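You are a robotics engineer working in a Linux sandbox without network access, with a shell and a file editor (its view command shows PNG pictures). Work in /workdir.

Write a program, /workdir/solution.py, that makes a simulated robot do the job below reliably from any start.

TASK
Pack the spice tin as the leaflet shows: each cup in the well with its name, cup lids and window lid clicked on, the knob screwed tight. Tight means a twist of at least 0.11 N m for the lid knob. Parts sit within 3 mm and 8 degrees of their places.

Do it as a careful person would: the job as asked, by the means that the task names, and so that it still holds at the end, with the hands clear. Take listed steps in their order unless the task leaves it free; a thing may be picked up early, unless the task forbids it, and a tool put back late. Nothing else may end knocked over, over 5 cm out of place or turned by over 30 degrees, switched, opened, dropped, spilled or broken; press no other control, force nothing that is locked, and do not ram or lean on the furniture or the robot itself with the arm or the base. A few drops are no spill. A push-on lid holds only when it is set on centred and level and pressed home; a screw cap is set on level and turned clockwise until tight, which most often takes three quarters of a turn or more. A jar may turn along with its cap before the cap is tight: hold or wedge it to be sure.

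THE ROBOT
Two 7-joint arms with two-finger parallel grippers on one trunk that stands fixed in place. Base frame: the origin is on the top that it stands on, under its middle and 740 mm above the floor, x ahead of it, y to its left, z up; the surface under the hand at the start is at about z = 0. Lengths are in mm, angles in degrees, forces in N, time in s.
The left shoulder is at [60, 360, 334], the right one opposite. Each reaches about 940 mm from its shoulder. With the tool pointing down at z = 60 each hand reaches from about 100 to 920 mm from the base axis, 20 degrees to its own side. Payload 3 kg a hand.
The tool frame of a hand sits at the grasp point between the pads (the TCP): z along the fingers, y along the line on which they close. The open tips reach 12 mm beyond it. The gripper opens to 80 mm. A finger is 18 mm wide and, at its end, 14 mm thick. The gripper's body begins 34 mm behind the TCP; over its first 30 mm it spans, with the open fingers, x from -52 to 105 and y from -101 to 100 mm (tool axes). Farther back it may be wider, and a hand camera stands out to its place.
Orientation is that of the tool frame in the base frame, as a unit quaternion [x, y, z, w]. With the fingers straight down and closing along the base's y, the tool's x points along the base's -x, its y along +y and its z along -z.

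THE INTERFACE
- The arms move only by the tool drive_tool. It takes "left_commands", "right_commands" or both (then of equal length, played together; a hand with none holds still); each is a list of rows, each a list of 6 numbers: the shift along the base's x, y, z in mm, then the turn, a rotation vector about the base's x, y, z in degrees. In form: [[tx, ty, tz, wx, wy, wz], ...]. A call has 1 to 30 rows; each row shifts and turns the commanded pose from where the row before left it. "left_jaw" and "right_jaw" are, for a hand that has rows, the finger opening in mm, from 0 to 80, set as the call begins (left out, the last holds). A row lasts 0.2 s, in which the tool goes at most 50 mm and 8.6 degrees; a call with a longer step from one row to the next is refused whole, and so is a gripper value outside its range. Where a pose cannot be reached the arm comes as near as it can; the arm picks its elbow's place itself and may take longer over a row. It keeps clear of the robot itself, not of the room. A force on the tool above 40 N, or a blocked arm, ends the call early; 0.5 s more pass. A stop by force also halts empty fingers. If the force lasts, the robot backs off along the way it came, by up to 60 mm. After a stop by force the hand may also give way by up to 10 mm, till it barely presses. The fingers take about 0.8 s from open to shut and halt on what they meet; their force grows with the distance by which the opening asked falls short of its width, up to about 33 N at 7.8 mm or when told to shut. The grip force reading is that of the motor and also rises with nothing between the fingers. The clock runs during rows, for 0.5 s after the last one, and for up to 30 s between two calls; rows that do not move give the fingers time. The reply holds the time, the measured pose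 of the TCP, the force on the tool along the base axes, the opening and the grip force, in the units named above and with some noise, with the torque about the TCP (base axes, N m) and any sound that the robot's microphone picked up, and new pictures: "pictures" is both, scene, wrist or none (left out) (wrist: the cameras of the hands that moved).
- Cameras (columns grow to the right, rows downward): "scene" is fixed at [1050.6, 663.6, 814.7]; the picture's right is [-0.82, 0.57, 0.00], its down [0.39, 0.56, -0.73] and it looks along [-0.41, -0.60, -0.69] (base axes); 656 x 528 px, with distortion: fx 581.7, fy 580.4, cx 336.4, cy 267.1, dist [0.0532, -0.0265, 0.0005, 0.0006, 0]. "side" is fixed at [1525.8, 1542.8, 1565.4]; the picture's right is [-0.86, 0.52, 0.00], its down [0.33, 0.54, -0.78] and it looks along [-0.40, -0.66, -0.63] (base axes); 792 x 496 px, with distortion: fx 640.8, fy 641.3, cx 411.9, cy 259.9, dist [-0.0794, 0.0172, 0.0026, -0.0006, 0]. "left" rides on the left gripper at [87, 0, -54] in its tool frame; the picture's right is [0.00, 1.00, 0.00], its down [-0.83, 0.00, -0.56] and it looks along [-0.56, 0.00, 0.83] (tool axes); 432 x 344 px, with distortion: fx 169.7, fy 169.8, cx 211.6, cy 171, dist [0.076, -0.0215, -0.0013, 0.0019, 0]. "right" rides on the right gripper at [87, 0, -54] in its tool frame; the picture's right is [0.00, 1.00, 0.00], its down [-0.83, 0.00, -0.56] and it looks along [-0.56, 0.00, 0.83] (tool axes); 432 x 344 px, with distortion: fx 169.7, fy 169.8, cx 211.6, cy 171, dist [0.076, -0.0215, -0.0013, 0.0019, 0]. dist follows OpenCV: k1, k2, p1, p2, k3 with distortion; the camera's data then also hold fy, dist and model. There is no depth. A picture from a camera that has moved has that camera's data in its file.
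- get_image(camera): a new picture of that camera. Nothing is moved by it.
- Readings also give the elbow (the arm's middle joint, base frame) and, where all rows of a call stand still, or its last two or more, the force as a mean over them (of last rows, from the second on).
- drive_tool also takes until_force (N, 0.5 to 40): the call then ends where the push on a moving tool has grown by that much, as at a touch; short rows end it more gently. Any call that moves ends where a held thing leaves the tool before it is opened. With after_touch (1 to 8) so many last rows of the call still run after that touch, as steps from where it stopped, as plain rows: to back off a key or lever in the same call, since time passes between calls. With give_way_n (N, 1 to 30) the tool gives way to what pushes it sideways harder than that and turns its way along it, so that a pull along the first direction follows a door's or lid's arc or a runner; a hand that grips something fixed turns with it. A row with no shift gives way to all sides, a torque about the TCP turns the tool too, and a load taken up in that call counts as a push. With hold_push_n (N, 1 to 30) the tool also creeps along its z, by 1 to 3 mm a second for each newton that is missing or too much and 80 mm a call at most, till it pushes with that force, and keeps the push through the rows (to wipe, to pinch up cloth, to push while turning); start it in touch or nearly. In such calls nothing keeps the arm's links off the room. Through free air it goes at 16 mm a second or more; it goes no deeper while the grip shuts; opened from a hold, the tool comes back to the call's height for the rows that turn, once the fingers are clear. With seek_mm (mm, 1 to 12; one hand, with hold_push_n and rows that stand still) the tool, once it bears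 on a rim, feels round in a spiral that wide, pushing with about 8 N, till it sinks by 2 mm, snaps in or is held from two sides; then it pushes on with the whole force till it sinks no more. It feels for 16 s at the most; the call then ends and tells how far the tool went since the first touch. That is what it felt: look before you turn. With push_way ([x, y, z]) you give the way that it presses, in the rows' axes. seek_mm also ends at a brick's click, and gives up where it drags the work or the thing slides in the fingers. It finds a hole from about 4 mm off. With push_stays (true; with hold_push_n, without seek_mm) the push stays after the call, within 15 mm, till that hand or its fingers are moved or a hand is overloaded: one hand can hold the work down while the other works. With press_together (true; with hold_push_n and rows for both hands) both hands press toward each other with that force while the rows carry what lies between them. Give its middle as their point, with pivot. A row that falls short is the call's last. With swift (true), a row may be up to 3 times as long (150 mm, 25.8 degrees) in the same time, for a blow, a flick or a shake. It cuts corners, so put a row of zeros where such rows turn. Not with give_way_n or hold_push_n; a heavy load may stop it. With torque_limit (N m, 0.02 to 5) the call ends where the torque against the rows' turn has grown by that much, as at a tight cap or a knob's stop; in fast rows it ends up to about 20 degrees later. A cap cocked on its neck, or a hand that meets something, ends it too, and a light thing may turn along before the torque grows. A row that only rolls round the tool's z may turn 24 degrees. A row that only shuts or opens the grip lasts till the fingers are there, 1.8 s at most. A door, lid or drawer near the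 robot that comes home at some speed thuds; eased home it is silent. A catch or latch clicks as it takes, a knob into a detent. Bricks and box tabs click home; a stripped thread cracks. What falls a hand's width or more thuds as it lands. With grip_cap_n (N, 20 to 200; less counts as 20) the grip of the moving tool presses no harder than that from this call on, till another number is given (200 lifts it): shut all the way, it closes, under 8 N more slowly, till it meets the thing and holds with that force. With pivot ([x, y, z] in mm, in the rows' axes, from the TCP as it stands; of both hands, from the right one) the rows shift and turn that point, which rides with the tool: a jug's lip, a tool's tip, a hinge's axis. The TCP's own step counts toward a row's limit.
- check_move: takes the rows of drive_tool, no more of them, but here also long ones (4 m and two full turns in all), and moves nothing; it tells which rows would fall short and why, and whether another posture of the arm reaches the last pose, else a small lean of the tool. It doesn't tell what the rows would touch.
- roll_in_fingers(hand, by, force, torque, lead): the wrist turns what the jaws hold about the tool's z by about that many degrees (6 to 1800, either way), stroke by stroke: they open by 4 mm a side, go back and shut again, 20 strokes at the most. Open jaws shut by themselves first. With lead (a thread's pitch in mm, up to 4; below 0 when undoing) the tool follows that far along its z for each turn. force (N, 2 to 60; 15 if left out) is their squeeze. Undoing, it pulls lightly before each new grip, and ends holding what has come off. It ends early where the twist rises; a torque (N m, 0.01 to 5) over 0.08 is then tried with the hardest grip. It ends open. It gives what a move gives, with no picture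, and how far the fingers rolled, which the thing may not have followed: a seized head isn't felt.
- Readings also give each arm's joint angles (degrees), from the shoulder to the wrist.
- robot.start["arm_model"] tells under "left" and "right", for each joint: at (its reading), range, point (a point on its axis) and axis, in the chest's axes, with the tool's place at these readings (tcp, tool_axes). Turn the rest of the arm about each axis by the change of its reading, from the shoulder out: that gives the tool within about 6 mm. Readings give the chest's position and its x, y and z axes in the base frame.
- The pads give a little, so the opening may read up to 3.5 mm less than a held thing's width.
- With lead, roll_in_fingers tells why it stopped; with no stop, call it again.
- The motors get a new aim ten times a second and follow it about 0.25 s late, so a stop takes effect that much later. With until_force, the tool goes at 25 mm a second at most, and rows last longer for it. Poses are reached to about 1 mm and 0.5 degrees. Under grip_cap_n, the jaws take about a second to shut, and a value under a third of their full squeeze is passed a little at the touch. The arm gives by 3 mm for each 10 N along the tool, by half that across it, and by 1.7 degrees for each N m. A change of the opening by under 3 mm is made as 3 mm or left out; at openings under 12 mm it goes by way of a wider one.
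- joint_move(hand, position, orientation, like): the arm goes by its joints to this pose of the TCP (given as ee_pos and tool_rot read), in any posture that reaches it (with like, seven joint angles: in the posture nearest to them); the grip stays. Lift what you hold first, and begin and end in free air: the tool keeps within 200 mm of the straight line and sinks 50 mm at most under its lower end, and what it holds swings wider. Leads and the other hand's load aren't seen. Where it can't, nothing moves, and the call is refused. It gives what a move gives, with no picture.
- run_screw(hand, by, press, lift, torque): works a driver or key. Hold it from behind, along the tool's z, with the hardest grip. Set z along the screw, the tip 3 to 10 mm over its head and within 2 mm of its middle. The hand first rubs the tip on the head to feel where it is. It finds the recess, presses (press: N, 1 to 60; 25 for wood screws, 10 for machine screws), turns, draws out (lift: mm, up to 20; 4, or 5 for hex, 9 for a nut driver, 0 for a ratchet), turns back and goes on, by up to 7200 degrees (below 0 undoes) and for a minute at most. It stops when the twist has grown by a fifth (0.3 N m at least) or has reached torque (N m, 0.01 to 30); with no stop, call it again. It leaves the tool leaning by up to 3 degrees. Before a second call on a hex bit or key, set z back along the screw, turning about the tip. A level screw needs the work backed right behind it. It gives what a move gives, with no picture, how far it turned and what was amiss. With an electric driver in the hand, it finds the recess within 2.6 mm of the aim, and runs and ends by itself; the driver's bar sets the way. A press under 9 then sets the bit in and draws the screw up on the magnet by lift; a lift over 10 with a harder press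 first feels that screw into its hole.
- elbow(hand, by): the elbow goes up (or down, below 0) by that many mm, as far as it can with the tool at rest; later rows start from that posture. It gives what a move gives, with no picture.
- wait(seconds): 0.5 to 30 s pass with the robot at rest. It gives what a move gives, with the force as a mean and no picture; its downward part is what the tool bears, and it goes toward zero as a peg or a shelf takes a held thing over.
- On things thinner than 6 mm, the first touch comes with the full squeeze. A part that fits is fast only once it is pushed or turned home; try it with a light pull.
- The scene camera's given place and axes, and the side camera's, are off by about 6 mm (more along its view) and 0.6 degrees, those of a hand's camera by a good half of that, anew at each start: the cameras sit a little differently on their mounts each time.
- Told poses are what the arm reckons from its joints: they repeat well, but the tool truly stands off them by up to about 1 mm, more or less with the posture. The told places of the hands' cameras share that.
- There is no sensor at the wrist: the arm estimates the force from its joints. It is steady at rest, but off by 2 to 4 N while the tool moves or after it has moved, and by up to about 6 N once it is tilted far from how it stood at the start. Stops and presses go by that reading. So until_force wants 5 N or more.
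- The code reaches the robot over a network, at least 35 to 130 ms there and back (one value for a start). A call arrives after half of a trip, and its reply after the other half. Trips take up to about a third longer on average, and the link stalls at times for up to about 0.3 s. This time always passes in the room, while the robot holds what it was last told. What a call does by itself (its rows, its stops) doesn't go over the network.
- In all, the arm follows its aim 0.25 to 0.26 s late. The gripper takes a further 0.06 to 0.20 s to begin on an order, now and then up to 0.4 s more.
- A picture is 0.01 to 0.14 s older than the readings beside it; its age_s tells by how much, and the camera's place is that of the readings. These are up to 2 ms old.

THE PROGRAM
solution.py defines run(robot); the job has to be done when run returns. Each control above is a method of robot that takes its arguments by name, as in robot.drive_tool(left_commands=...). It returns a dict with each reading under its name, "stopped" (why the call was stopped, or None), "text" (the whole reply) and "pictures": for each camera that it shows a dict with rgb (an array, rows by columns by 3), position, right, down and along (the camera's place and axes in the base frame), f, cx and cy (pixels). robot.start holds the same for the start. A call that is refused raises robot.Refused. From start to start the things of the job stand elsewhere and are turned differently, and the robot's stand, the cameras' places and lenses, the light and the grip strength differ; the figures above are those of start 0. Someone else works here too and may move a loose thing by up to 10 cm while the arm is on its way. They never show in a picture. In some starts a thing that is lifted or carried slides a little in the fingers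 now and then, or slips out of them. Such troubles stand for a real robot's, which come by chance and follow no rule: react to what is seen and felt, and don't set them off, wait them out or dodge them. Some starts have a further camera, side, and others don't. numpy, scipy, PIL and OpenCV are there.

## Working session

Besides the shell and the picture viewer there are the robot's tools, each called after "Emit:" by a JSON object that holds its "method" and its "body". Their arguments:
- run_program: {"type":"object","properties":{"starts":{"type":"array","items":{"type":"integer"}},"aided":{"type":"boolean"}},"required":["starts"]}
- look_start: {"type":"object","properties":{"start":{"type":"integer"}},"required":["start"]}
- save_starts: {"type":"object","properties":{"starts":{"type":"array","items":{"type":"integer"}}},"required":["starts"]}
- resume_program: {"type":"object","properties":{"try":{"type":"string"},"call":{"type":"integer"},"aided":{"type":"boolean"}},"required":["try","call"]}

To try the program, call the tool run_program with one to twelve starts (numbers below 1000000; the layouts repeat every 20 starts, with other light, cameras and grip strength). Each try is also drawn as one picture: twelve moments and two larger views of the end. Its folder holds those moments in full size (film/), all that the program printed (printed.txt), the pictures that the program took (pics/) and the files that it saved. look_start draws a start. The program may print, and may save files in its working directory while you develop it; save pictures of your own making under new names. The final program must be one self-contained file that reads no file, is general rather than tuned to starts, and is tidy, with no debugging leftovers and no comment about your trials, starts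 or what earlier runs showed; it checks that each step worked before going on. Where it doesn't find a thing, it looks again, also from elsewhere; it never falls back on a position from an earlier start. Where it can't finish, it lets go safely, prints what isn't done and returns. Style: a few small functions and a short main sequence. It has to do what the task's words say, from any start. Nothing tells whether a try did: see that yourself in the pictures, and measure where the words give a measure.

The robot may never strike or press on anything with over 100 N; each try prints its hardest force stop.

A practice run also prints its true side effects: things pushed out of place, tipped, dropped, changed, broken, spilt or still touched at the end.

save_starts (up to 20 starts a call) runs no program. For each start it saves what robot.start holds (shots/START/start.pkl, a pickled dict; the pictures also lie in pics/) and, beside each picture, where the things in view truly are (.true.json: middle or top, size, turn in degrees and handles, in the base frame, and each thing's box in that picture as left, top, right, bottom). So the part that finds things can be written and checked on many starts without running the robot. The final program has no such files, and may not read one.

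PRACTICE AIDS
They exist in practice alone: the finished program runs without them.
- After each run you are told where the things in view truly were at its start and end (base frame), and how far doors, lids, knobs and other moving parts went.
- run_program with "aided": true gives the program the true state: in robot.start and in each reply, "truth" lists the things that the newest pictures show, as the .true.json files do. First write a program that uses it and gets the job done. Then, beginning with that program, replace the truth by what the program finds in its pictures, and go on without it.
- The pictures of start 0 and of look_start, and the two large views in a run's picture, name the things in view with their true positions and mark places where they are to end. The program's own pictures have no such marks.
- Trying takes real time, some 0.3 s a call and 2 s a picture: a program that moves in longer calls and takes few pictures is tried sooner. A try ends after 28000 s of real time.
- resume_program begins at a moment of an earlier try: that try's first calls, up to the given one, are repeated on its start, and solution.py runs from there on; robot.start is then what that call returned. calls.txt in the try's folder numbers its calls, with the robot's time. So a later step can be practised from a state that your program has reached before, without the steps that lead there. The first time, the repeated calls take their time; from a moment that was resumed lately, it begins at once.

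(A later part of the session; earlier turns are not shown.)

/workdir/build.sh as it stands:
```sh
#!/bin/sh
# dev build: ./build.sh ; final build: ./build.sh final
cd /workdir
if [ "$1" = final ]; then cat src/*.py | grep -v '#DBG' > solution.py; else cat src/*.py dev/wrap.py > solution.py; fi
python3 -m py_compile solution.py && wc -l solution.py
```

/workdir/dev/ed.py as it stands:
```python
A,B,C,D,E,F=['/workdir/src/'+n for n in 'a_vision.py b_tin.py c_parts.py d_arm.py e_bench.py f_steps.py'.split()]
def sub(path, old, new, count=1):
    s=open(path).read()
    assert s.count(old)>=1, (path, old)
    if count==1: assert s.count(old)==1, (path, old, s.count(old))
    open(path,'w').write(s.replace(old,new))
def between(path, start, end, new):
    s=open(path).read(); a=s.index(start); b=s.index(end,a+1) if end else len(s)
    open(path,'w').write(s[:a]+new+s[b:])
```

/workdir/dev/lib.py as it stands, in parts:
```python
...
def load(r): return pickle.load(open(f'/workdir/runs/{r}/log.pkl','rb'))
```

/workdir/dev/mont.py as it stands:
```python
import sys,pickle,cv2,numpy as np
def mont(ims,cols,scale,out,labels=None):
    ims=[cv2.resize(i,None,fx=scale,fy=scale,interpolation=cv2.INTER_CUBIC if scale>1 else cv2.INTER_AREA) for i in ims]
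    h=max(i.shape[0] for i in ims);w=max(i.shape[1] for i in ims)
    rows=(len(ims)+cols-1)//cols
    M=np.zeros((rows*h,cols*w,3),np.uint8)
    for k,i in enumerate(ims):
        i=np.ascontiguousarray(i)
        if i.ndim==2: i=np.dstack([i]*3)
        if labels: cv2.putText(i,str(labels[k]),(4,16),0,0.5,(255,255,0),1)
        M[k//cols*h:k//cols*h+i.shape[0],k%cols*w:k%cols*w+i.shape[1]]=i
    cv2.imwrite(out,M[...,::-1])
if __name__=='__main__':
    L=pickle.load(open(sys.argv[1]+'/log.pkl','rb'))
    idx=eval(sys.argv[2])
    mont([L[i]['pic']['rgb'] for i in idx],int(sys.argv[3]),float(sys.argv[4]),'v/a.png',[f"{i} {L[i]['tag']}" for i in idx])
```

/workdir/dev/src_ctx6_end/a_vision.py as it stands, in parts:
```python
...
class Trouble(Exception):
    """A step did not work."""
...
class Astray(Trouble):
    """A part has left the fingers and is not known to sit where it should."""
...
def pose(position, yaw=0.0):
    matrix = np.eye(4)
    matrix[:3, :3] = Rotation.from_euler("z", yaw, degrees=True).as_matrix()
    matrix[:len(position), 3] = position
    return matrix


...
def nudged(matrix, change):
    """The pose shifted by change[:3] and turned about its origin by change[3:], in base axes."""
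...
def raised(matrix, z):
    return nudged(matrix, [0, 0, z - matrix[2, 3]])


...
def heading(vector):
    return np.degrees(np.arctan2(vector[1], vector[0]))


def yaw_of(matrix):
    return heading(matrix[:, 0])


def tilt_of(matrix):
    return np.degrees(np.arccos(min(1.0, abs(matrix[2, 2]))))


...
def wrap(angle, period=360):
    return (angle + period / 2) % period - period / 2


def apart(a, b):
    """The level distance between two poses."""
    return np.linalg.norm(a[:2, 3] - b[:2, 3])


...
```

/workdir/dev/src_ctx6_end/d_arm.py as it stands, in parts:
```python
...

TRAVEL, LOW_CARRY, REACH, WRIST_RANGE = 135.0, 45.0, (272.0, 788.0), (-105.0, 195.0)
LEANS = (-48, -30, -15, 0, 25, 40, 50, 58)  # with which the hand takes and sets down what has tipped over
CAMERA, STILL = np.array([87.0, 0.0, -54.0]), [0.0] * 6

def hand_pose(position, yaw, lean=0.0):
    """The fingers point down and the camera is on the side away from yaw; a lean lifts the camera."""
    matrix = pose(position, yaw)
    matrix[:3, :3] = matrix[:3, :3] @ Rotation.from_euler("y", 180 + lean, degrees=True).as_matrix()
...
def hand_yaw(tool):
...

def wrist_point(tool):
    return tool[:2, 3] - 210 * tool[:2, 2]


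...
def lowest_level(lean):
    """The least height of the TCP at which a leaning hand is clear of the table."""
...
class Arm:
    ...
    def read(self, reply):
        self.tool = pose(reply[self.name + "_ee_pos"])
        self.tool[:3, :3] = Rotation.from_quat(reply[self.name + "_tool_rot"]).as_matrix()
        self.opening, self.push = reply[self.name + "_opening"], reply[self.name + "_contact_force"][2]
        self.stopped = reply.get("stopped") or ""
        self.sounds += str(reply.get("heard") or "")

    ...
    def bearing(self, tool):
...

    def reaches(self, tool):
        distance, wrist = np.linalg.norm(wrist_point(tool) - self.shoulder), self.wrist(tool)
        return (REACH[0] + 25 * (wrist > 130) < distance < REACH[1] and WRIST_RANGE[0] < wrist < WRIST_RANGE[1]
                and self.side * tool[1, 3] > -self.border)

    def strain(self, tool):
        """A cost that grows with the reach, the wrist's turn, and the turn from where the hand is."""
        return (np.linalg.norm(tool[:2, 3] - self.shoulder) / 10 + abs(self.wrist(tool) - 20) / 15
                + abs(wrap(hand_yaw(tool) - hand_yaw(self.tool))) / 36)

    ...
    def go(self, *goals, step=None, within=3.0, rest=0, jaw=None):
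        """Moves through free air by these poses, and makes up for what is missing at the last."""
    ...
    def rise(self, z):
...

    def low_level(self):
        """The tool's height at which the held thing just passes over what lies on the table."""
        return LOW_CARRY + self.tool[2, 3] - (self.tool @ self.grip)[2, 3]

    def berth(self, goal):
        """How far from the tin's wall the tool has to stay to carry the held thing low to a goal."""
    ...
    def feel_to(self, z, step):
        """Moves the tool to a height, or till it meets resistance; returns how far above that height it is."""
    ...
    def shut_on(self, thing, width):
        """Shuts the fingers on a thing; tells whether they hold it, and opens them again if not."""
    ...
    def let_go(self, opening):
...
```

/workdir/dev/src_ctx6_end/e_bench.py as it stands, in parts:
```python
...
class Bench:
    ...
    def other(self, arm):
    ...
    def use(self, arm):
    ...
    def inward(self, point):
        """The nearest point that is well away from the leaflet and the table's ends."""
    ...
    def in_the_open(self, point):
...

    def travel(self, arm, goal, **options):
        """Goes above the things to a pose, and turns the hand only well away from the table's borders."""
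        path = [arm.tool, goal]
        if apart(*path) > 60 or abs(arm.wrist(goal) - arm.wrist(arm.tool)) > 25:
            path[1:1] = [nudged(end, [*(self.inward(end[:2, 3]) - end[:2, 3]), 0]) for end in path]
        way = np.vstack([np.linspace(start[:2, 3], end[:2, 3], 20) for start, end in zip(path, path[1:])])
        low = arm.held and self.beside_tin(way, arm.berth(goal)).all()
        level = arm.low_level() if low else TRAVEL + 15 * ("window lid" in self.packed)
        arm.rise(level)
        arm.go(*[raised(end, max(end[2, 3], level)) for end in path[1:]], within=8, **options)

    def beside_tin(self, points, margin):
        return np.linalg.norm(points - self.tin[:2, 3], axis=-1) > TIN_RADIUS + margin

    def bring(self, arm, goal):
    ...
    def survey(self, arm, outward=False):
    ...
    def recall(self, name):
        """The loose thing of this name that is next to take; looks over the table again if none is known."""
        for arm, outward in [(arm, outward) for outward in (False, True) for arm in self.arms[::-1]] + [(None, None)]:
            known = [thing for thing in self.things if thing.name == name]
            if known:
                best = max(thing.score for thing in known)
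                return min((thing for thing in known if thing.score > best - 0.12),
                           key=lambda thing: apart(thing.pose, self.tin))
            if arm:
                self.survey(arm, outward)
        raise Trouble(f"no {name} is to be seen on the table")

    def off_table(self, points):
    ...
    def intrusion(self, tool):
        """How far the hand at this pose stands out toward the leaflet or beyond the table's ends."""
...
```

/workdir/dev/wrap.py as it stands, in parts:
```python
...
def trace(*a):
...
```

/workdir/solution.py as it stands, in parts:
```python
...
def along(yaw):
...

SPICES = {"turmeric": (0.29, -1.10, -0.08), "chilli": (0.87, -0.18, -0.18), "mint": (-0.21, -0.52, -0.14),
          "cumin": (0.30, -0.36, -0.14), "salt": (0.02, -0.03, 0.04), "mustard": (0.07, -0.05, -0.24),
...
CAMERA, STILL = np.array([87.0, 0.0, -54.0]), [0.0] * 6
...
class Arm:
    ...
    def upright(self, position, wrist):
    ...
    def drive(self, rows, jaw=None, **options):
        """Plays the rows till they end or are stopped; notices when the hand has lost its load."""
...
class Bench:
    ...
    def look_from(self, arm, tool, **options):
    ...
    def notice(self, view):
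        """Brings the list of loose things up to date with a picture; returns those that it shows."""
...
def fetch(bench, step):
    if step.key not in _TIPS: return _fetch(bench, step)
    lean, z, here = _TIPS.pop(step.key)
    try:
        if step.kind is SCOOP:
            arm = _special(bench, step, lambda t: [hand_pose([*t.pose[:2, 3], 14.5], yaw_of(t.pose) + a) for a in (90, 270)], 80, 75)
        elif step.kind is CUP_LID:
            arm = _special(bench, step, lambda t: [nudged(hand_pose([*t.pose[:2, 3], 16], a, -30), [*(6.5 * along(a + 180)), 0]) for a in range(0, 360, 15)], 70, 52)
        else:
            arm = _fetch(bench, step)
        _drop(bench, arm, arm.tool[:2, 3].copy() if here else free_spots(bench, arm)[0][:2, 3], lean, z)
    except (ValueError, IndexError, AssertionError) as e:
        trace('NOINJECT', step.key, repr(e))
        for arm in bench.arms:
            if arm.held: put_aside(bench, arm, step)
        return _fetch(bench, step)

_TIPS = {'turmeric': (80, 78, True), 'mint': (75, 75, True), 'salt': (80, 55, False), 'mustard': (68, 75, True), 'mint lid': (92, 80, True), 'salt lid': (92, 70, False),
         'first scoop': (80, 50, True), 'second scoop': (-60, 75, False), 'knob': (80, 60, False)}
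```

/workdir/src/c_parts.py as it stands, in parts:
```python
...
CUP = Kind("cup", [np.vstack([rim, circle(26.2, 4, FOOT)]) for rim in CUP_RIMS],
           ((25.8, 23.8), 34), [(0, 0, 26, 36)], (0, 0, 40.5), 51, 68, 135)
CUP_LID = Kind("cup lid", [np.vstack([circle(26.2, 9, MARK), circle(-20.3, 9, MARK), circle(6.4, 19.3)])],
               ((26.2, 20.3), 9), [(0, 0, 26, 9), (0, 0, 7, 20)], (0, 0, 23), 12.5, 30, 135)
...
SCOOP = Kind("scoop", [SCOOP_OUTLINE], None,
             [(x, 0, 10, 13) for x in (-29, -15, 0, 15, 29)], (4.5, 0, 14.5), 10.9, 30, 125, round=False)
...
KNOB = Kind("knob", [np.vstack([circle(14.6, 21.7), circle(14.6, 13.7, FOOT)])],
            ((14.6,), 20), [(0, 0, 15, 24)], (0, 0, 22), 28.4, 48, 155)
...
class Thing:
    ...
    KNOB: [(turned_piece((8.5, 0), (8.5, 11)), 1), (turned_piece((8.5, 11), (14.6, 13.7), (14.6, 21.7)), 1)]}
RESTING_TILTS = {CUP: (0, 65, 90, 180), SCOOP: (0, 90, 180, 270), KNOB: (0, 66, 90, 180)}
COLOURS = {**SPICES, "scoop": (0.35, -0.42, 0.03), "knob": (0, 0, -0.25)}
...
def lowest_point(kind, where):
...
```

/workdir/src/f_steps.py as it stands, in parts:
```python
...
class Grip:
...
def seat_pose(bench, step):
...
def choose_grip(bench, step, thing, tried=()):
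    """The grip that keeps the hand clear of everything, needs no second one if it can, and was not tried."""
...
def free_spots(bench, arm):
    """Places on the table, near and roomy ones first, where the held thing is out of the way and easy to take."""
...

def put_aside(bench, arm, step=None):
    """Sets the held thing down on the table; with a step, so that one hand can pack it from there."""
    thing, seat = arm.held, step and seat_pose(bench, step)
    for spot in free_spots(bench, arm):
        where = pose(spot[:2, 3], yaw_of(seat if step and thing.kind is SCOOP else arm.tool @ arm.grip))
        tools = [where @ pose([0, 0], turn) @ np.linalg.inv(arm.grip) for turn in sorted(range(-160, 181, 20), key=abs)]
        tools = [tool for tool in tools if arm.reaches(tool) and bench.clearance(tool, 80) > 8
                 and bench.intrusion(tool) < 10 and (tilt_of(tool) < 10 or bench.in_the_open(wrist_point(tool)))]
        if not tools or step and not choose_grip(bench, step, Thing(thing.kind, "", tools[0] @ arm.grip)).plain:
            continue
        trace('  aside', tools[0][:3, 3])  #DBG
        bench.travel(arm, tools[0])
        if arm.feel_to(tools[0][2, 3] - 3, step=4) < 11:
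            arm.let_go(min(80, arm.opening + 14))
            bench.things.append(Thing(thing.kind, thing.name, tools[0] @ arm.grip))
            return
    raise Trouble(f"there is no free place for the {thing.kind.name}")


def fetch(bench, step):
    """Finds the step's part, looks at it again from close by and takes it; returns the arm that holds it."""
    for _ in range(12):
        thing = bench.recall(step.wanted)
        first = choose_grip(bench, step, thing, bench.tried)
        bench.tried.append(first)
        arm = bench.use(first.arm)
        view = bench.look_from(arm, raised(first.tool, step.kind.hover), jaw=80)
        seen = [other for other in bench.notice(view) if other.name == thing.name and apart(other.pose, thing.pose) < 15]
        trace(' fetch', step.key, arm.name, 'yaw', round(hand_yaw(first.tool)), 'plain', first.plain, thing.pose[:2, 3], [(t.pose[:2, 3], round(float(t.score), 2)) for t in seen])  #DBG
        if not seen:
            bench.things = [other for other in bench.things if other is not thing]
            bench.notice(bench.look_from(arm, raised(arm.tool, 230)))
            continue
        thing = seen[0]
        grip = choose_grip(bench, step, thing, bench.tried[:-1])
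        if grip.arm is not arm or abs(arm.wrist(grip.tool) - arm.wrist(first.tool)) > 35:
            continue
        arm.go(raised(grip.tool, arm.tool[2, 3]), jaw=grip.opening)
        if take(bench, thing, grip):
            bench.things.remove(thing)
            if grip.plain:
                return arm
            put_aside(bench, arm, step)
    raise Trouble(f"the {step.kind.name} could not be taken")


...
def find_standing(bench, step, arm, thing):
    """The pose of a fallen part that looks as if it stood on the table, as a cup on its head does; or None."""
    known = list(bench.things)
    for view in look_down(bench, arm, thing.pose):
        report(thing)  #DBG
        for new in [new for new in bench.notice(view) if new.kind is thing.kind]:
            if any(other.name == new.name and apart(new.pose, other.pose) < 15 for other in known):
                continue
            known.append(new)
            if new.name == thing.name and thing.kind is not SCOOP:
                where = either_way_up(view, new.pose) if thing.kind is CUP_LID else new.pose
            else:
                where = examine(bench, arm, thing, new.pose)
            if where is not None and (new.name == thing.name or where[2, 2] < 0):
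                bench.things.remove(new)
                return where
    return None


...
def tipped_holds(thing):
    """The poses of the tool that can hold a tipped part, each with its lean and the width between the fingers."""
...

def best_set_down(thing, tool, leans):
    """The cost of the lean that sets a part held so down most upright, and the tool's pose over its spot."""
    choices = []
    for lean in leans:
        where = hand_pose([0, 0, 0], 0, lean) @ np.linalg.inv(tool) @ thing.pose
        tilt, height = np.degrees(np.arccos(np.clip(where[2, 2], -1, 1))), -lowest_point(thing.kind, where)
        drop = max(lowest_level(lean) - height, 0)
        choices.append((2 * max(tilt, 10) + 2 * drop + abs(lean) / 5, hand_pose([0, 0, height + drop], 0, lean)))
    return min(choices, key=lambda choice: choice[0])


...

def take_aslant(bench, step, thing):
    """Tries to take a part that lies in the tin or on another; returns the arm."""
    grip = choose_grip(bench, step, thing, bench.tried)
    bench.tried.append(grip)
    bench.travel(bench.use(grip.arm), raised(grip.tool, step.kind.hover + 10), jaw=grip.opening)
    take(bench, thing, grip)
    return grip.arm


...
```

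View /workdir/runs/045_start54/film.png

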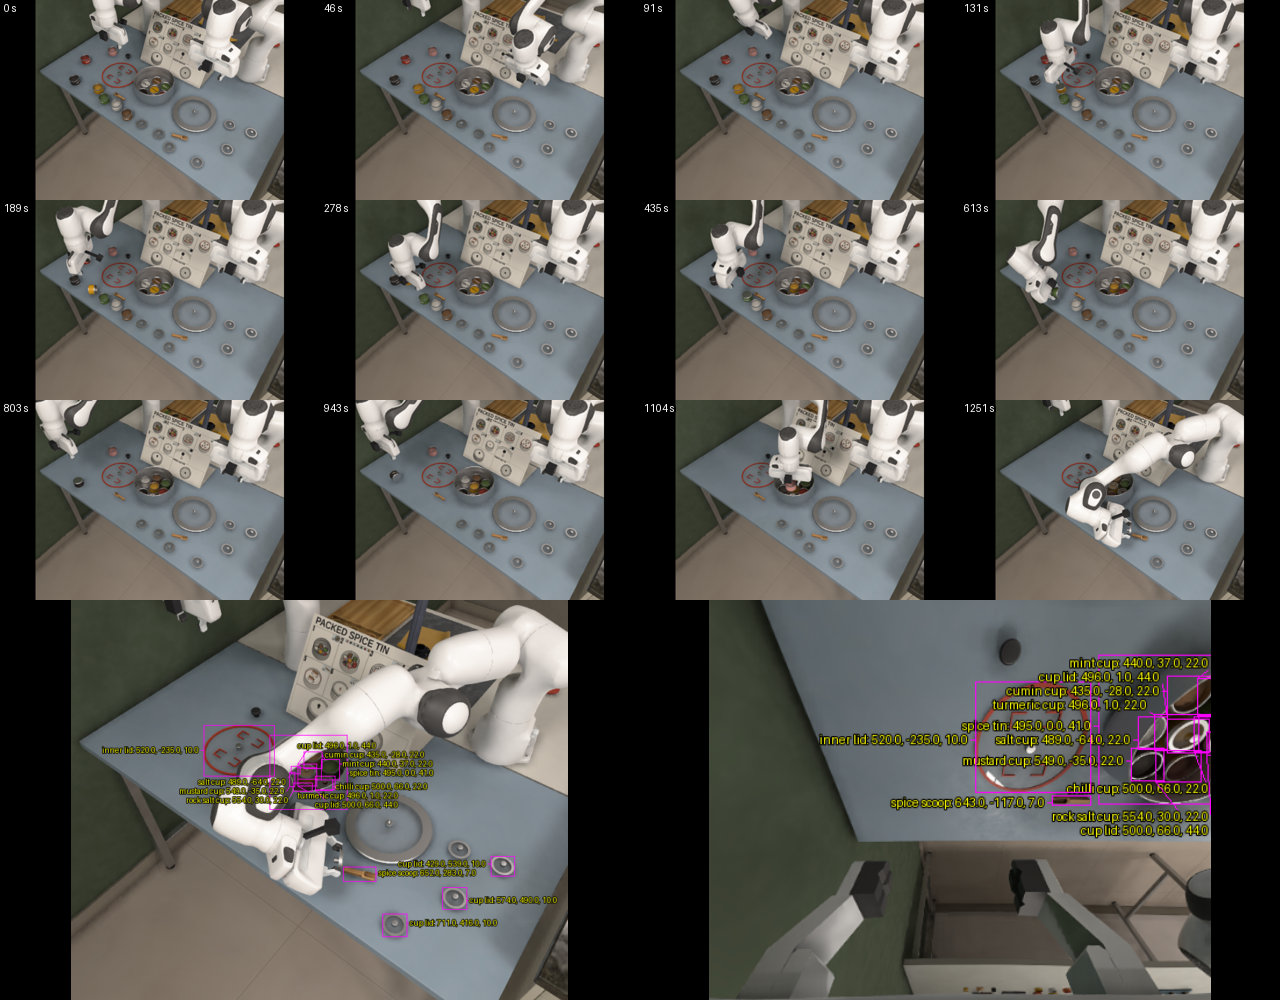

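```bash
cd /workdir && awk -F'[][ ]' '$2>=225 && $2<=312' runs/045_start54/trace.txt | grep -v FELL | cut -c1-200; sed -n '225,235p;304,310p;432,440p' runs/045_start54/calls.txt; grep -v "second\|width\|press\|  base\|entry" runs/045_start55/trace.txt | tail -9 | cut -c1-700; python3 - <<'EOF'
import sys; sys.path.insert(0,'dev')
from lib import *
sw=[]
for r in ('040_start47','040_start48','040_start50','040_start52','040_start53','025_start40'):
    L=load(r); a=np.array([np.degrees(np.arcsin(np.sin(np.radians(l['state'][l['cam']+'_joint angles'][1]))*np.sin(np.radians(l['state'][l['cam']+'_joint angles'][2])))) for l in L])
    print(r,np.percentile(np.abs(a),[50,90,100]).round())
EOF
```

```text
[225 p63 438s] TIPPED [ 688.2 -158.6    0. ] 4 (array([ 688.2, -158.6,   18. ]), array([ 0., -0., -1.])) 0.65
[225 p63 438s]   right right [ 691.8 -162.2   22.8] yaw -45 lean 58 48 44.24612285921896 51
[243 p68 470s] TIPPED [ 688.3 -158.7    0. ] 4 (array([ 688.3, -158.7,   18. ]), array([ 0., -0., -1.])) 0.64
[243 p68 470s]   right right [ 689.7 -163.6   22.8] yaw -75 lean 58 48 44.24612285921896 51
[263 p73 504s] TIPPED [ 688.4 -158.9    0. ] 4 (array([ 688.4, -158.9,   18. ]), array([ 0., -0., -1.])) 0.67
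[263 p73 504s]   right right [ 689.9 -161.5   23.2] yaw -240 lean 30 58 29.79281906274032 51
[267 p73 515s]   width 51.8
[268 p73 517s]   aside [ 720.  -199.1   29.8]
[288 p80 558s]   track [ 796.8 -185.9] 152.1 0.11 first 0.0 358.2
[288 p80 558s] FOUND [ 727.1 -199.6    1.7] tilt 12 0.3
[298 p85 598s] TIPPED [ 730.6 -203.     0. ] 4 (array([ 723.6, -201. ,   26.2]), array([ 0.5, -0.9,  0. ])) 0.6
[298 p85 598s]   right right [ 725.1 -203.6   31.4] yaw -240 lean 30 50 25.92351755613916 51
[305 p85 611s]   width 51.1
[306 p85 613s]   aside [ 720.  -199.1   25.9]
[308 p85 618s] STOP stopped in row 7 (right hand): the arm was blocked (forearm on something outside); the commanded pose is now the measured one 1
225 438.6 s get_image
226 445.2 s drive_tool
227 446.0 s drive_tool
228 446.8 s drive_tool
229 447.6 s drive_tool
230 448.4 s drive_tool
231 449.2 s drive_tool
232 450.0 s drive_tool
233 451.0 s drive_tool
234 453.5 s drive_tool
235 453.6 s get_image
304 609.3 s drive_tool
305 611.0 s drive_tool
306 613.0 s drive_tool
307 615.8 s drive_tool
308 617.9 s drive_tool
309 619.3 s drive_tool
310 621.1 s drive_tool
432 819.2 s get_image
433 825.2 s drive_tool
434 826.8 s drive_tool
435 827.6 s drive_tool
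436 831.0 s drive_tool
437 832.5 s drive_tool
438 834.5 s drive_tool
439 840.0 s drive_tool
440 841.4 s drive_tool
[274 p70 475s]   take mustard [ 695.4 -416.7   40.5] short -0.5 [ 695.4 -416.5   40. ]
[278 p70 484s] SLIP mustard [ 695.6 -417.3  132.9] thud
[280 p71 488s] FELL [('mustard cup', [668.0, -515.0, 31.0], 65, [-4.0, 65.0])] tin [ 507.7 -102.3]
[282 p72 491s]  fetch mustard right yaw -20 plain True [ 539.5 -532.8] []
[294 p78 510s] survey [('cup lid', array([489., 375.]), 0.91), ('cup lid', array([729., 331.]), 0.89), ('cup lid', array([648., 455.]), 0.89), ('cup lid', array([396., 433.]), 0.86), ('inner lid', array([ 497., -375.]), 0.86), ('window lid', array([510., 165.]), 0.86), ('cup lid', array([696., 137.]), 0.85), ('cup lid', array([700., 240.]), 0.85), ('cup lid', array([728.,  -5.]), 0.85), ('rock salt', array([ 541., -532.]), 0.83), ('scoop', array([664.,  23.]), 0.77), ('knob', array([ 350., -456.]), 0.94), ('scoop', array([ 654., -202.]), 0.7)]
[305 p83 530s] survey [('cup lid', array([489., 375.]), 0.91), ('cup lid', array([648., 455.]), 0.89), ('cup lid', array([729., 331.]), 0.89), ('cup lid', array([396., 432.]), 0.87), ('cup lid', array([696., 137.]), 0.86), ('inner lid', array([ 497., -375.]), 0.86), ('cup lid', array([700., 240.]), 0.85), ('window lid', array([510., 165.]), 0.84), ('rock salt', array([ 541., -532.]), 0.83), ('scoop', array([ 653., -201.]), 0.75), ('knob', array([ 350., -456.]), 0.94), ('cup lid', array([728.,  -6.]), 0.72), ('scoop', array([665.,  20.]), 0.58)]
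[316 p88 550s] survey [('cup lid', array([489., 375.]), 0.91), ('cup lid', array([648., 455.]), 0.89), ('cup lid', array([729., 331.]), 0.89), ('inner lid', array([ 496., -375.]), 0.87), ('cup lid', array([396., 432.]), 0.87), ('cup lid', array([696., 137.]), 0.86), ('cup lid', array([700., 240.]), 0.85), ('window lid', array([510., 165.]), 0.84), ('rock salt', array([ 540., -532.]), 0.82), ('scoop', array([ 654., -201.]), 0.72), ('cup lid', array([728.,  -6.]), 0.72), ('knob', array([ 349., -455.]), 0.9), ('scoop', array([665.,  20.]), 0.58)]
[327 p93 572s] survey [('cup lid', array([728., 331.]), 0.94), ('cup lid', array([396., 434.]), 0.94), ('cup lid', array([695., 140.]), 0.92), ('inner lid', array([ 496., -375.]), 0.87), ('window lid', array([510., 166.]), 0.86), ('cup lid', array([489., 376.]), 0.83), ('rock salt', array([ 540., -532.]), 0.82), ('cup lid', array([698., 242.]), 0.82), ('cup lid', array([647., 455.]), 0.81), ('scoop', array([664.,  23.]), 0.76), ('scoop', array([ 654., -201.]), 0.72), ('knob', array([ 349., -455.]), 0.9), ('cup lid', array([728.,  -6.]), 0.58)]
[328 p93 576s] END 5 1
040_start47 [ 9. 25. 43.]
040_start48 [ 4. 17. 36.]
040_start50 [10. 29. 32.]
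040_start52 [ 6. 23. 35.]
040_start53 [11. 29. 35.]
025_start40 [ 7. 18. 31.]
```

```bash
cd /workdir/dev && cat > e1.py <<'EOF'
from ed import *
sub(D,'''TRAVEL, LOW_CARRY, REACH, WRIST_RANGE = 135.0, 45.0, (272.0, 788.0), (-105.0, 195.0)
LEANS = (-48, -30, -15, 0, 25, 40, 50, 58)  # with which the hand takes and sets down what has tipped over
''','''TRAVEL, LOW_CARRY, REACH, WRIST_OFFSET, WRIST_RANGE = 135.0, 45.0, (272.0, 700.0), 88.0, (-105.0, 195.0)
LEANS = (-48, -30, -15, 0, 15, 30, 40, 50)  # with which the hand takes and sets down what has tipped over
FREE_LEAN = 32.0  # a hand that leans further has to lean away from its shoulder, or the forearm comes too low
''')
sub(D,'''def wrist_point(tool):''','''def straightened(tool):
    return hand_pose(tool[:3, 3], hand_yaw(tool)) if tilt_of(tool) > FREE_LEAN else tool


def wrist_point(tool):''')
sub(D,'''        self.stopped = reply.get("stopped") or ""
''','''        self.swing = np.prod(np.sin(np.radians(reply[self.name + "_joint angles"][1:3])))
        self.stopped = reply.get("stopped") or ""
''')
between(D,'    def reaches(self, tool):','    def strain(','''    def reaches(self, tool):
        distance, wrist = np.linalg.norm(wrist_point(tool) - self.shoulder), self.wrist(tool)
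        return (REACH[0] + 25 * (wrist > 130) < distance < REACH[1] - WRIST_OFFSET * tool[2, 2]
                and WRIST_RANGE[0] < wrist < WRIST_RANGE[1] and self.side * tool[1, 3] > -self.border
                and (tilt_of(tool) < FREE_LEAN or abs(wrap(heading(-tool[:2, 2]) - self.bearing(tool))) < 35))

''')
sub(D,'''    def low_level(self):''','''    def lift_elbow(self):
        """Brings the elbow back over the arm once it has swung toward the leaflet or the wall."""
        if abs(self.swing) > 0.3:
            before, tool = self.swing, self.tool  #DBG
            self.read(self.robot.elbow(hand=self.name, by=150))
            trace('   elbow', round(before, 2), round(self.swing, 2), (self.tool - tool)[:3, 3], self.stopped)  #DBG

    def low_level(self):''')
between(E,'    def travel(self','    def beside_tin(','''    def travel(self, arm, goal, **options):
        """Goes above the things to a pose, and turns the hand only well away from the table's borders."""
        path = [straightened(arm.tool), straightened(goal)]
        if apart(*path) > 60 or abs(arm.wrist(goal) - arm.wrist(arm.tool)) > 25:
            path[1:1] = [nudged(end, [*(self.inward(end[:2, 3]) - end[:2, 3]), 0]) for end in path]
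        way = np.vstack([np.linspace(start[:2, 3], end[:2, 3], 20) for start, end in zip(path, path[1:])])
        low = arm.held and max(tilt_of(arm.tool), tilt_of(goal)) < 27 and self.beside_tin(way, arm.berth(goal)).all()
        level = arm.low_level() if low else TRAVEL + 15 * ("window lid" in self.packed)
        path = path[tilt_of(arm.tool) <= FREE_LEAN:] + [goal] * int(tilt_of(goal) > FREE_LEAN)
        arm.rise(level)
        arm.lift_elbow()
        arm.go(*[raised(end, max(end[2, 3], level)) for end in path], within=8, **options)

''')
sub(E,"path = path[tilt_of(arm.tool) <= FREE_LEAN:]","path = path[int(tilt_of(arm.tool) <= FREE_LEAN):]")
sub(E,'''            if arm:
                self.survey(arm, outward)
        raise Trouble(f"no {name} is to be seen on the table")''','''            if arm:
                self.survey(arm, outward)
        return None''')
sub(E,'"""The loose thing of this name that is next to take; looks over the table again if none is known."""','"""The loose thing of this name that is next to take, or None; looks over the table again if none is known."""')
sub(F,'''        thing = bench.recall(step.wanted)
''','''        thing = bench.recall(step.wanted)
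        if thing is None:
            raise Astray(bench.right, Thing(step.kind, step.wanted, bench.tin))
''')
between(F,'def put_aside(','def fetch(','''def aside_pose(bench, arm, step=None):
    """Where the tool can set the held thing on the table, or None; with a step, so that it can be packed from there."""
    kind, seat = arm.held.kind, step and seat_pose(bench, step)
    for spot in free_spots(bench, arm):
        where = pose(spot[:2, 3], yaw_of(seat if step and kind is SCOOP else arm.tool @ arm.grip))
        tools = [where @ pose([0, 0], turn) @ np.linalg.inv(arm.grip) for turn in sorted(range(-160, 181, 20), key=abs)]
        tools = [tool for tool in tools if arm.reaches(tool) and bench.clearance(tool, 80) > 8
                 and bench.intrusion(tool) < 10 and (tilt_of(tool) < 10 or bench.in_the_open(wrist_point(tool)))]
        if tools and (not step or choose_grip(bench, step, Thing(kind, "", tools[0] @ arm.grip)).plain):
            return tools[0]
    return None


def put_aside(bench, arm, step=None):
    """Sets the held thing down on the table, or on whatever has been put on the chosen spot meanwhile."""
    thing, tool = arm.held, aside_pose(bench, arm, step)
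    if tool is None and (tool := aside_pose(bench, arm)) is None:
        raise Trouble(f"there is no free place for the {thing.kind.name}")
    trace('  aside', tool[:3, 3], round(tilt_of(tool)))  #DBG
    bench.travel(arm, tool)
    if arm.feel_to(tool[2, 3] - 3, step=4) > 11:
        bench.things.append(Thing(CUP, "something", pose((tool @ arm.grip)[:2, 3]), 0))
        return put_aside(bench, arm, step)
    arm.let_go(min(80, arm.opening + 14))
    bench.things.append(Thing(thing.kind, thing.name, tool @ arm.grip))


''')
sub(F,'"""Sets the held thing down on the table, or on whatever has been put on the chosen spot meanwhile."""','"""Sets the held thing down on the table, and goes elsewhere if it meets something on the way down."""')
sub(F,"if any(other.name == new.name and apart(new.pose, other.pose) < 15 for other in known):","if any(apart(new.pose, other.pose) < 15 for other in known):")
sub(F,"    known = list(bench.things)\n","    known = [other for other in bench.things if other.kind is thing.kind]\n")
between(F,'def best_set_down(','def take_aslant(','''def set_downs(bench, thing, tool):
    """For a tipped part held so, the tool's poses over a spot that set it down, each with a cost, the best first."""
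    choices, unsure = [], thing.kind is CUP and not bench.beside_tin(thing.pose[:2, 3], 0)
    for lean in LEANS:
        where = hand_pose([0, 0, 0], 0, lean) @ np.linalg.inv(tool) @ thing.pose
        tilt, height = np.degrees(np.arccos(np.clip(where[2, 2], -1, 1))), -lowest_point(thing.kind, where)
        drop = max(lowest_level(lean) - height, 0)
        miss = abs(tilt - 90) if unsure else max(tilt - SETTLES[thing.kind], tilt / 10)
        choices.append((2 * miss + 2 * drop + awkwardness(lean), hand_pose([0, 0, height + drop], 0, lean)))
    return sorted(choices, key=lambda choice: choice[0])


def awkwardness(lean):
    return abs(lean) / 5 + 15 * (abs(lean) > FREE_LEAN)


def righting_grip(bench, thing):
    """The grip from which leaning the hand best rights a tipped part."""
    choices = []
    for tool, lean, width in tipped_holds(thing):
        opening = min(80, width + 14)
        clearance = bench.clearance(tool, opening)
        cost = set_downs(bench, thing, tool)[0][0] + awkwardness(lean) + 4 * bench.intrusion(tool) - 5 * min(clearance, 10)
        cost += 300 * (lean != 0 and not bench.in_the_open(wrist_point(tool)))
        cost += sum(5 * old.blame for old in bench.tried if np.abs(old.tool - tool)[:3, :3].max() < 0.3
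                    and apart(old.tool, tool) < 5)
        choices += [(cost + arm.strain(tool), Grip(arm, tool, opening, width, False))
                    for arm in bench.arms if arm.reaches(tool) and clearance > 1]
    if not choices:
        raise Trouble(f"no hand can get at the fallen {thing.kind.name}")
    return min(choices, key=lambda choice: choice[0])[1]


def take_tipped(bench, thing):
    """Tries to take a tipped part; returns the arm, which reckons that it holds it as it is to be set down."""
    grip = righting_grip(bench, thing)
    bench.tried.append(grip)
    arm = bench.use(grip.arm)
    trace('  right', arm.name, grip.tool[:3, 3], 'yaw', round(hand_yaw(grip.tool)), 'lean', round(tilt_of(grip.tool)), grip.width)  #DBG
    bench.travel(arm, grip.tool, jaw=grip.opening)
    arm.go(nudged(grip.tool, [0, 0, thing.kind.radius + 20]), step=14, within=0.7, rest=2)
    if arm.feel_to(grip.tool[2, 3], step=3.5) < 2 and arm.shut_on(thing, grip.width):
        for _, last in set_downs(bench, thing, arm.tool):
            arm.grip = np.linalg.inv(last)
            if aside_pose(bench, arm) is not None:
                break
    return arm


''')
sub(C,"RESTING_TILTS =","SETTLES = {CUP: 35, CUP_LID: 75, SCOOP: 30, KNOB: 10}  # the tilt from which a part safely drops onto its foot\nRESTING_TILTS =")
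EOF
python3 e1.py; cd ..; sed -n '/^def put_aside/,/^def fetch/p' src/f_steps.py
```

```text
def put_aside(bench, arm, step=None):
    """Sets the held thing down on the table, and goes elsewhere if it meets something on the way down."""
    thing, tool = arm.held, aside_pose(bench, arm, step)
    if tool is None and (tool := aside_pose(bench, arm)) is None:
        raise Trouble(f"there is no free place for the {thing.kind.name}")
    trace('  aside', tool[:3, 3], round(tilt_of(tool)))  #DBG
    bench.travel(arm, tool)
    if arm.feel_to(tool[2, 3] - 3, step=4) > 11:
        bench.things.append(Thing(CUP, "something", pose((tool @ arm.grip)[:2, 3]), 0))
        return put_aside(bench, arm, step)
    arm.let_go(min(80, arm.opening + 14))
    bench.things.append(Thing(thing.kind, thing.name, tool @ arm.grip))


def fetch(bench, step):
```

```bash
cd /workdir/dev && cat > e1.py <<'EOF'
from ed import *
between(F,'def aside_pose(','def fetch(','''def aside_poses(bench, arm, step=None):
    """The poses at which the tool can set the held thing on the table; with a step, so that it can be packed from there."""
    kind, seat = arm.held.kind, step and seat_pose(bench, step)
    for spot in free_spots(bench, arm):
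        where = pose(spot[:2, 3], yaw_of(seat if step and kind is SCOOP else arm.tool @ arm.grip))
        tools = [where @ pose([0, 0], turn) @ np.linalg.inv(arm.grip) for turn in sorted(range(-160, 181, 20), key=abs)]
        tools = [tool for tool in tools if arm.reaches(tool) and bench.clearance(tool, 80) > 8
                 and bench.intrusion(tool) < 10 and (tilt_of(tool) < 10 or bench.in_the_open(wrist_point(tool)))]
        if tools and (not step or choose_grip(bench, step, Thing(kind, "", tools[0] @ arm.grip)).plain):
            yield tools[0]


def put_aside(bench, arm, step=None):
    """Sets the held thing down on a free place of the table."""
    thing = arm.held
    for tool in chain(aside_poses(bench, arm, step), aside_poses(bench, arm)):
        trace('  aside', tool[:3, 3], round(tilt_of(tool)))  #DBG
        bench.travel(arm, tool)
        if arm.feel_to(tool[2, 3] - 3, step=4) < 11:
            arm.let_go(min(80, arm.opening + 14))
            bench.things.append(Thing(thing.kind, thing.name, tool @ arm.grip))
            return
    raise Trouble(f"there is no free place for the {thing.kind.name}")


''')
sub(F,"if aside_pose(bench, arm) is not None:","if next(aside_poses(bench, arm), None) is not None:")
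EOF
python3 e1.py; cd ..; cat > dev/tiptest.py <<'EOF'

# ======== injected tipping (development only)
_fetch = fetch
def _drop(bench, arm, xy, lean, z):
    arm.rise(150)
    for xy in [xy] + [s[:2, 3] for s in free_spots(bench, arm)[:60]]:
        options = [hand_pose([*xy, z], yaw, lean) for yaw in range(0, 360, 15)]
        options = [t for t in options if (arm.reaches(t) or abs(lean) <= 46 and arm.reaches(hand_pose([*xy, z], hand_yaw(t), 30 * np.sign(lean))) and abs(wrap(heading(-t[:2, 2]) - arm.bearing(t))) < 100
                   and np.linalg.norm(wrist_point(t) - arm.shoulder) < 770)
                   and bench.in_the_open(wrist_point(t)) and bench.intrusion(t) < 10 and bench.clearance(t, 70) > 4]
        if options: break
    tool = min(options, key=arm.strain)
    bench.travel(arm, tool); arm.lift_elbow(); arm.go(tool, step=10)
    thing, arm.held = arm.held, None
    thing.pose = pose([*arm.tool[:2, 3], 20])
    arm.drive([STILL] * 4, jaw=min(80, arm.opening + 20))
    trace('INJECT', thing.name, arm.tool[:3, 3], lean)
    raise Astray(arm, thing)

def _special(bench, step, tools, opening, width):
    thing = bench.recall(step.wanted)
    arm = bench.use(bench.left if thing.pose[1, 3] > 0 else bench.right)
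    thing = [o for o in bench.notice(bench.look_from(arm, arm.upright([*thing.pose[:2, 3], 125], 0), jaw=80)) if o.name == thing.name and apart(o.pose, thing.pose) < 15][0]
    ok = [t for t in tools(thing) if arm.reaches(t) and bench.clearance(t, opening, thing) > 2 and bench.intrusion(t) < 10 and (tilt_of(t) < 5 or bench.in_the_open(wrist_point(t)))]
    tool = min(ok, key=arm.strain)
    bench.travel(arm, tool, jaw=opening); arm.go(nudged(tool, [0, 0, 40]), step=14, within=0.7); arm.feel_to(tool[2, 3], step=3.5)
    arm.grip = np.linalg.inv(arm.tool) @ thing.pose
    assert arm.shut_on(thing, width)
    bench.things.remove(thing)
    return arm

def fetch(bench, step):
    if step.key not in _TIPS: return _fetch(bench, step)
    first, lean, z, here = _TIPS.pop(step.key)
    try:
        if step.kind is SCOOP:
            arm = _special(bench, step, lambda t: [hand_pose([*t.pose[:2, 3], 18], yaw_of(t.pose) + a, first) @ pose([0, 0, -2]) for a in (90, 270)], 80, 75)
        elif step.kind is CUP_LID:
            arm = _special(bench, step, lambda t: [nudged(hand_pose([*t.pose[:2, 3], 16], a, -30), [*(6.5 * along(a + 180)), 0]) for a in range(0, 360, 15)], 70, 52)
        elif step.kind is CUP:
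            arm = _special(bench, step, lambda t: [hand_pose([*t.pose[:2, 3], 18], a, first) @ pose([0, 0, -8]) for a in range(0, 360, 15)], 66, 51)
        else:
            arm = _fetch(bench, step)
        _drop(bench, arm, arm.tool[:2, 3].copy() if here else free_spots(bench, arm)[0][:2, 3], lean, z)
    except (ValueError, IndexError, AssertionError) as e:
        trace('NOINJECT', step.key, repr(e))
        for arm in bench.arms:
            if arm.held: put_aside(bench, arm, step)
        return _fetch(bench, step)

_TIPS = {'turmeric': (-30, 45, 45, True), 'mint': (-30, 45, 50, True), 'salt': (-30, 45, 70, True), 'mustard': (-30, 45, 45, True), 'salt lid': (-30, 85, 70, False),
         'first scoop': (-15, 45, 30, True), 'second scoop': (-30, 70, 60, False), 'knob': (0, 50, 45, False)}
EOF
./build.sh && cat dev/tiptest.py >> solution.py && python3 -m py_compile solution.py
```

```text
1802 solution.py
```

Emit:
{"method": "run_program", "body": {"starts": [54,55], "aided": true}}

```text
start 54: the program ran to its end; ended at 1307 s after 712 calls; force stops 0; side effects: none; picture: runs/046_start54/film.png
truly, at the start (base frame, mm): spice tin middle [491.0, 3.0, 41.0], turned 87.0 degrees; turmeric cup middle [680.0, -237.0, 18.0], turned 64.0 degrees; chilli cup middle [562.0, -474.0, 18.0], turned -172.0 degrees; mint cup middle [710.0, -160.0, 18.0], turned 90.0 degrees; cumin cup middle [714.0, 6.0, 18.0], turned 107.0 degrees; salt cup middle [702.0, -79.0, 18.0], turned -7.0 degrees; mustard cup middle [714.0, -388.0, 18.0], turned -154.0 degrees; rock salt cup middle [408.0, -400.0, 18.0], turned -90.0 degrees; inner lid middle [520.0, -235.0, 10.0], turned 90.0 degrees; spice scoop middle [644.0, -117.0, 7.0], turned 90.0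 degrees; spice scoop middle [652.0, 283.0, 7.0], turned -70.0 degrees; cup lid middle [706.0, 93.0, 10.0], turned 78.0 degrees; cup lid middle [699.0, 195.0, 10.0], turned -90.0 degrees; cup lid middle [574.0, 490.0, 10.0], turned 161.0 degrees; cup lid middle [711.0, 416.0, 10.0], turned 41.0 degrees; cup lid middle [429.0, 539.0, 10.0], turned -54.0 degrees
truly, at the end (base frame, mm): spice tin middle [492.0, 2.0, 41.0], turned 87.0 degrees; turmeric cup middle [493.0, 3.0, 22.0], turned 91.0 degrees; chilli cup middle [496.0, 69.0, 22.0], turned -85.0 degrees; mint cup middle [435.0, 39.0, 22.0], turned 125.0 degrees; cumin cup middle [431.0, -28.0, 22.0], turned 4.0 degrees; salt cup middle [488.0, -63.0, 22.0], turned -17.0 degrees; mustard cup middle [546.0, -33.0, 22.0], turned 166.0 degrees; rock salt cup middle [551.0, 33.0, 22.0], turned -113.0 degrees; inner lid middle [520.0, -235.0, 10.0], turned 90.0 degrees; spice scoop middle [644.0, -117.0, 7.0], turned 90.0 degrees; spice scoop middle [652.0, 283.0, 7.0], turned -70.0 degrees; cup lid middle [493.0, 3.0, 44.0], turned 145.0 degrees; cup lid middle [496.0, 69.0, 44.0], turned 2.0 degrees; cup lid middle [721.0, 77.0, 10.0], turned -6.0 degrees; cup lid middle [502.0, 571.0, 10.0], turned -4.0 degrees; cup lid middle [429.0, 539.0, 10.0], turned -54.0 degrees
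[('salt cup', [704.0, -85.0, 26.0], 90, [-8.0, 60.0])] tin [492.2   4. ]
[261 p61 478s] FELL [('salt cup', [704.0, -85.0, 26.0], 90, [-8.0, 60.0])] tin [492.2   4. ]
[263 p62 482s] FELL [('salt cup', [704.0, -85.0, 26.0], 90, [-8.0, 60.0])] tin [492.2   4. ]
[267 p63 492s] FELL [('salt cup', [704.0, -85.0, 26.0], 90, [-8.0, 60.0])] tin [492.2   4. ]
[274 p66 502s] FELL [('salt cup', [704.0, -85.0, 26.0], 90, [-8.0, 60.0])] tin [492.2   4. ]
[274 p66 502s] FOUND [696.4 -89.5   8.7] tilt 35 0.36
[284 p71 544s] FELL [('salt cup', [704.0, -85.0, 26.0], 90, [-8.0, 60.0])] tin [492.2   4. ]
[284 p71 544s] TIPPED [709.7 -83.7   0. ] 4 (array([703.7, -84.7,  26.2]), array([ 0.7, -0.7,  0. ])) 0.44
[299 p72 580s] FELL [('salt cup', [718.0, -197.0, 18.0], 0, [0.0, 36.0])] tin [492.2   4. ]
[337 p78 643s] INJECT mustard [ 710.5 -389.3   44.8] 45
[340 p79 648s] FELL [('mustard cup', [715.0, -385.0, 26.0], 90, [-4.0, 57.0])] tin [491.9   2.8]
[342 p80 653s] FELL [('mustard cup', [715.0, -385.0, 26.0], 90, [-4.0, 57.0])] tin [491.9   2.8]
[344 p81 657s] FELL [('mustard cup', [715.0, -385.0, 26.0], 90, [-4.0, 57.0])] tin [491.9   2.8]
[347 p82 666s] FELL [('mustard cup', [715.0, -385.0, 26.0], 90, [-4.0, 57.0])] tin [491.9   2.8]
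[354 p85 676s] FELL [('mustard cup', [715.0, -385.0, 26.0], 90, [-4.0, 57.0])] tin [491.9   2.8]
[354 p85 676s] FOUND [ 711.7 -396.2   17.3] tilt 36 0.34
[362 p89 711s] FELL [('mustard cup', [715.0, -385.0, 26.0], 90, [-4.0, 57.0])] tin [491.9   2.8]
[362 p89 711s] TIPPED [ 585.6 -580.8    0. ] 1 (array([ 585.6, -570.8,   30.3]), array([-0.1, -0.9,  0.4])) 0.23
[371 p93 732s] FELL [('mustard cup', [715.0, -385.0, 26.0], 90, [-4.0, 57.0])] tin [491.9   2.8]
[371 p93 732s] TIPPED [ 723.9 -382.4    0. ] 4 (array([ 712.9, -385.4,   26.2]), array([0.7, 0.7, 0. ])) 0.59
[384 p94 764s] FELL [('mustard cup', [713.0, -354.0, 18.0], 0, [0.0, 36.0])] tin [491.9   2.8]
[585 p119 1073s] INJECT cup lid [479.7 459.7  69.2] 85
[588 p120 1079s] FELL [] tin [493.2   4.5]
[602 p121 1119s] FELL [] tin [493.2   4.5]
Trying another way, as the left arm does not get to its place.
[617 p122 1150s] FELL [('cup lid', [574.0, 490.0, 10.0], 0, [0.0, 20.0])] tin [493.2   4.5]
Trying another way, as the left arm does not get to its place.
Trying another way, as the left arm does not get to its place.
Stopped: the left arm does not get to its place.
Not done: salt lid, mustard lid, rock salt lid, inner lid, first scoop, second scoop, window lid, knob
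[712 p132 1307s] END 11

start 55: the program ran to its end; ended at 1192 s after 640 calls; force stops 0; side effects: none; picture: runs/046_start55/film.png
truly, at the start (base frame, mm): spice tin middle [504.0, -101.0, 41.0], turned 93.0 degrees; turmeric cup middle [703.0, -330.0, 18.0], turned 88.0 degrees; chilli cup middle [676.0, -526.0, 18.0], turned -30.0 degrees; mint cup middle [712.0, -248.0, 18.0], turned 96.0 degrees; cumin cup middle [726.0, -87.0, 18.0], turned -157.0 degrees; salt cup middle [711.0, -173.0, 18.0], turned 89.0 degrees; mustard cup middle [696.0, -417.0, 18.0], turned -169.0 degrees; rock salt cup middle [540.0, -533.0, 18.0], turned -99.0 degrees; inner lid middle [497.0, -375.0, 10.0], turned 2.0 degrees; spice scoop middle [655.0, -202.0, 7.0], turned 95.0 degrees; spice scoop middle [664.0, 23.0, 7.0], turned 94.0 degrees; cup lid middle [729.0, -5.0, 10.0], turned 82.0 degrees; cup lid middle [695.0, 140.0, 10.0], turned -112.0 degrees; cup lid middle [698.0, 242.0, 10.0], turned 41.0 degrees; cup lid middle [728.0, 332.0, 10.0], turned -82.0 degrees; cup lid middle [647.0, 456.0, 10.0], turned 165.0 degrees
truly, at the end (base frame, mm): spice tin middle [504.0, -101.0, 41.0], turned 93.0 degrees; turmeric cup middle [505.0, -101.0, 22.0], turned 63.0 degrees; chilli cup middle [501.0, -34.0, 22.0], turned 53.0 degrees; mint cup middle [445.0, -70.0, 22.0], turned -22.0 degrees; cumin cup middle [448.0, -138.0, 22.0], turned 16.0 degrees; salt cup middle [506.0, -166.0, 22.0], turned -162.0 degrees; mustard cup middle [562.0, -130.0, 22.0], turned -151.0 degrees; rock salt cup middle [559.0, -66.0, 22.0], turned -67.0 degrees; inner lid middle [497.0, -375.0, 10.0], turned 2.0 degrees; spice scoop middle [655.0,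 -202.0, 7.0], turned 95.0 degrees; spice scoop middle [664.0, 23.0, 7.0], turned 94.0 degrees; cup lid middle [448.0, -138.0, 44.0], turned -116.0 degrees; cup lid middle [505.0, -101.0, 44.0], turned -99.0 degrees; cup lid middle [501.0, -34.0, 44.0], turned -16.0 degrees; cup lid middle [631.0, 291.0, 11.0], turned 58.0 degrees; cup lid middle [647.0, 456.0, 10.0], turned 165.0 degrees
503.9 -101.1]
[521 p96 896s] SLIP cup lid [659.7 297.   44. ] snap
[524 p97 900s] FELL [('cup lid', [708.0, 297.0, 10.0], 180, [0.0, 20.0])] tin [ 503.9 -101.1]
[526 p98 904s] FELL [('cup lid', [708.0, 297.0, 10.0], 180, [0.0, 20.0])] tin [ 503.9 -101.1]
[539 p99 939s] FELL [('cup lid', [626.0, 293.0, 11.0], 151, [-10.0, 33.0])] tin [ 503.9 -101.1]
[541 p100 944s] FELL [('cup lid', [626.0, 293.0, 11.0], 151, [-10.0, 33.0])] tin [ 503.9 -101.1]
[543 p101 948s] FELL [('cup lid', [626.0, 293.0, 11.0], 151, [-10.0, 33.0])] tin [ 503.9 -101.1]
[546 p102 956s] FELL [('cup lid', [626.0, 293.0, 11.0], 151, [-10.0, 33.0])] tin [ 503.9 -101.1]
[554 p103 975s] FELL [('cup lid', [624.0, 305.0, 11.0], 151, [-11.0, 34.0])] tin [ 503.9 -101.1]
[556 p104 980s] FELL [('cup lid', [624.0, 305.0, 11.0], 151, [-11.0, 34.0])] tin [ 503.9 -101.1]
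[558 p105 984s] FELL [('cup lid', [624.0, 305.0, 11.0], 151, [-11.0, 34.0])] tin [ 503.9 -101.1]
[561 p106 993s] FELL [('cup lid', [624.0, 305.0, 11.0], 151, [-11.0, 34.0])] tin [ 503.9 -101.1]
[569 p107 1012s] FELL [('cup lid', [624.0, 315.0, 11.0], 151, [-14.0, 37.0])] tin [ 503.9 -101.1]
[571 p108 1016s] FELL [('cup lid', [624.0, 315.0, 11.0], 151, [-14.0, 37.0])] tin [ 503.9 -101.1]
[573 p109 1020s] FELL [('cup lid', [624.0, 315.0, 11.0], 151, [-14.0, 37.0])] tin [ 503.9 -101.1]
[576 p110 1030s] FELL [('cup lid', [624.0, 315.0, 11.0], 151, [-14.0, 37.0])] tin [ 503.9 -101.1]
[583 p113 1039s] FELL [('cup lid', [624.0, 315.0, 11.0], 151, [-14.0, 37.0])] tin [ 503.9 -101.1]
[583 p113 1039s] FOUND [624.7 316.    6.9] tilt 26 0.64
[594 p115 1074s] FELL [('cup lid', [627.0, 321.0, 10.0], 180, [0.0, 20.0])] tin [ 503.9 -101.1]
[608 p116 1106s] FELL [('cup lid', [682.0, 310.0, 10.0], 180, [0.0, 20.0])] tin [ 503.9 -101.1]
[624 p117 1142s] FELL [('cup lid', [631.0, 292.0, 11.0], 151, [-13.0, 36.0])] tin [ 503.9 -101.1]
[626 p118 1146s] FELL [('cup lid', [631.0, 292.0, 11.0], 151, [-13.0, 36.0])] tin [ 503.9 -101.1]
[628 p119 1150s] FELL [('cup lid', [631.0, 292.0, 11.0], 151, [-13.0, 36.0])] tin [ 503.9 -101.1]
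[632 p120 1160s] FELL [('cup lid', [631.0, 291.0, 11.0], 151, [-13.0, 36.0])] tin [ 503.9 -101.1]
[639 p123 1170s] FELL [('cup lid', [631.0, 291.0, 11.0], 151, [-13.0, 36.0])] tin [ 503.9 -101.1]
[639 p123 1170s] FOUND [631.  290.2  12.5] tilt 25 0.57
Stopped: the cup lid that went astray is not to be found.
Not done: salt lid, mustard lid, rock salt lid, inner lid, first scoop, second scoop, window lid, knob
[640 p123 1192s] END 11
```

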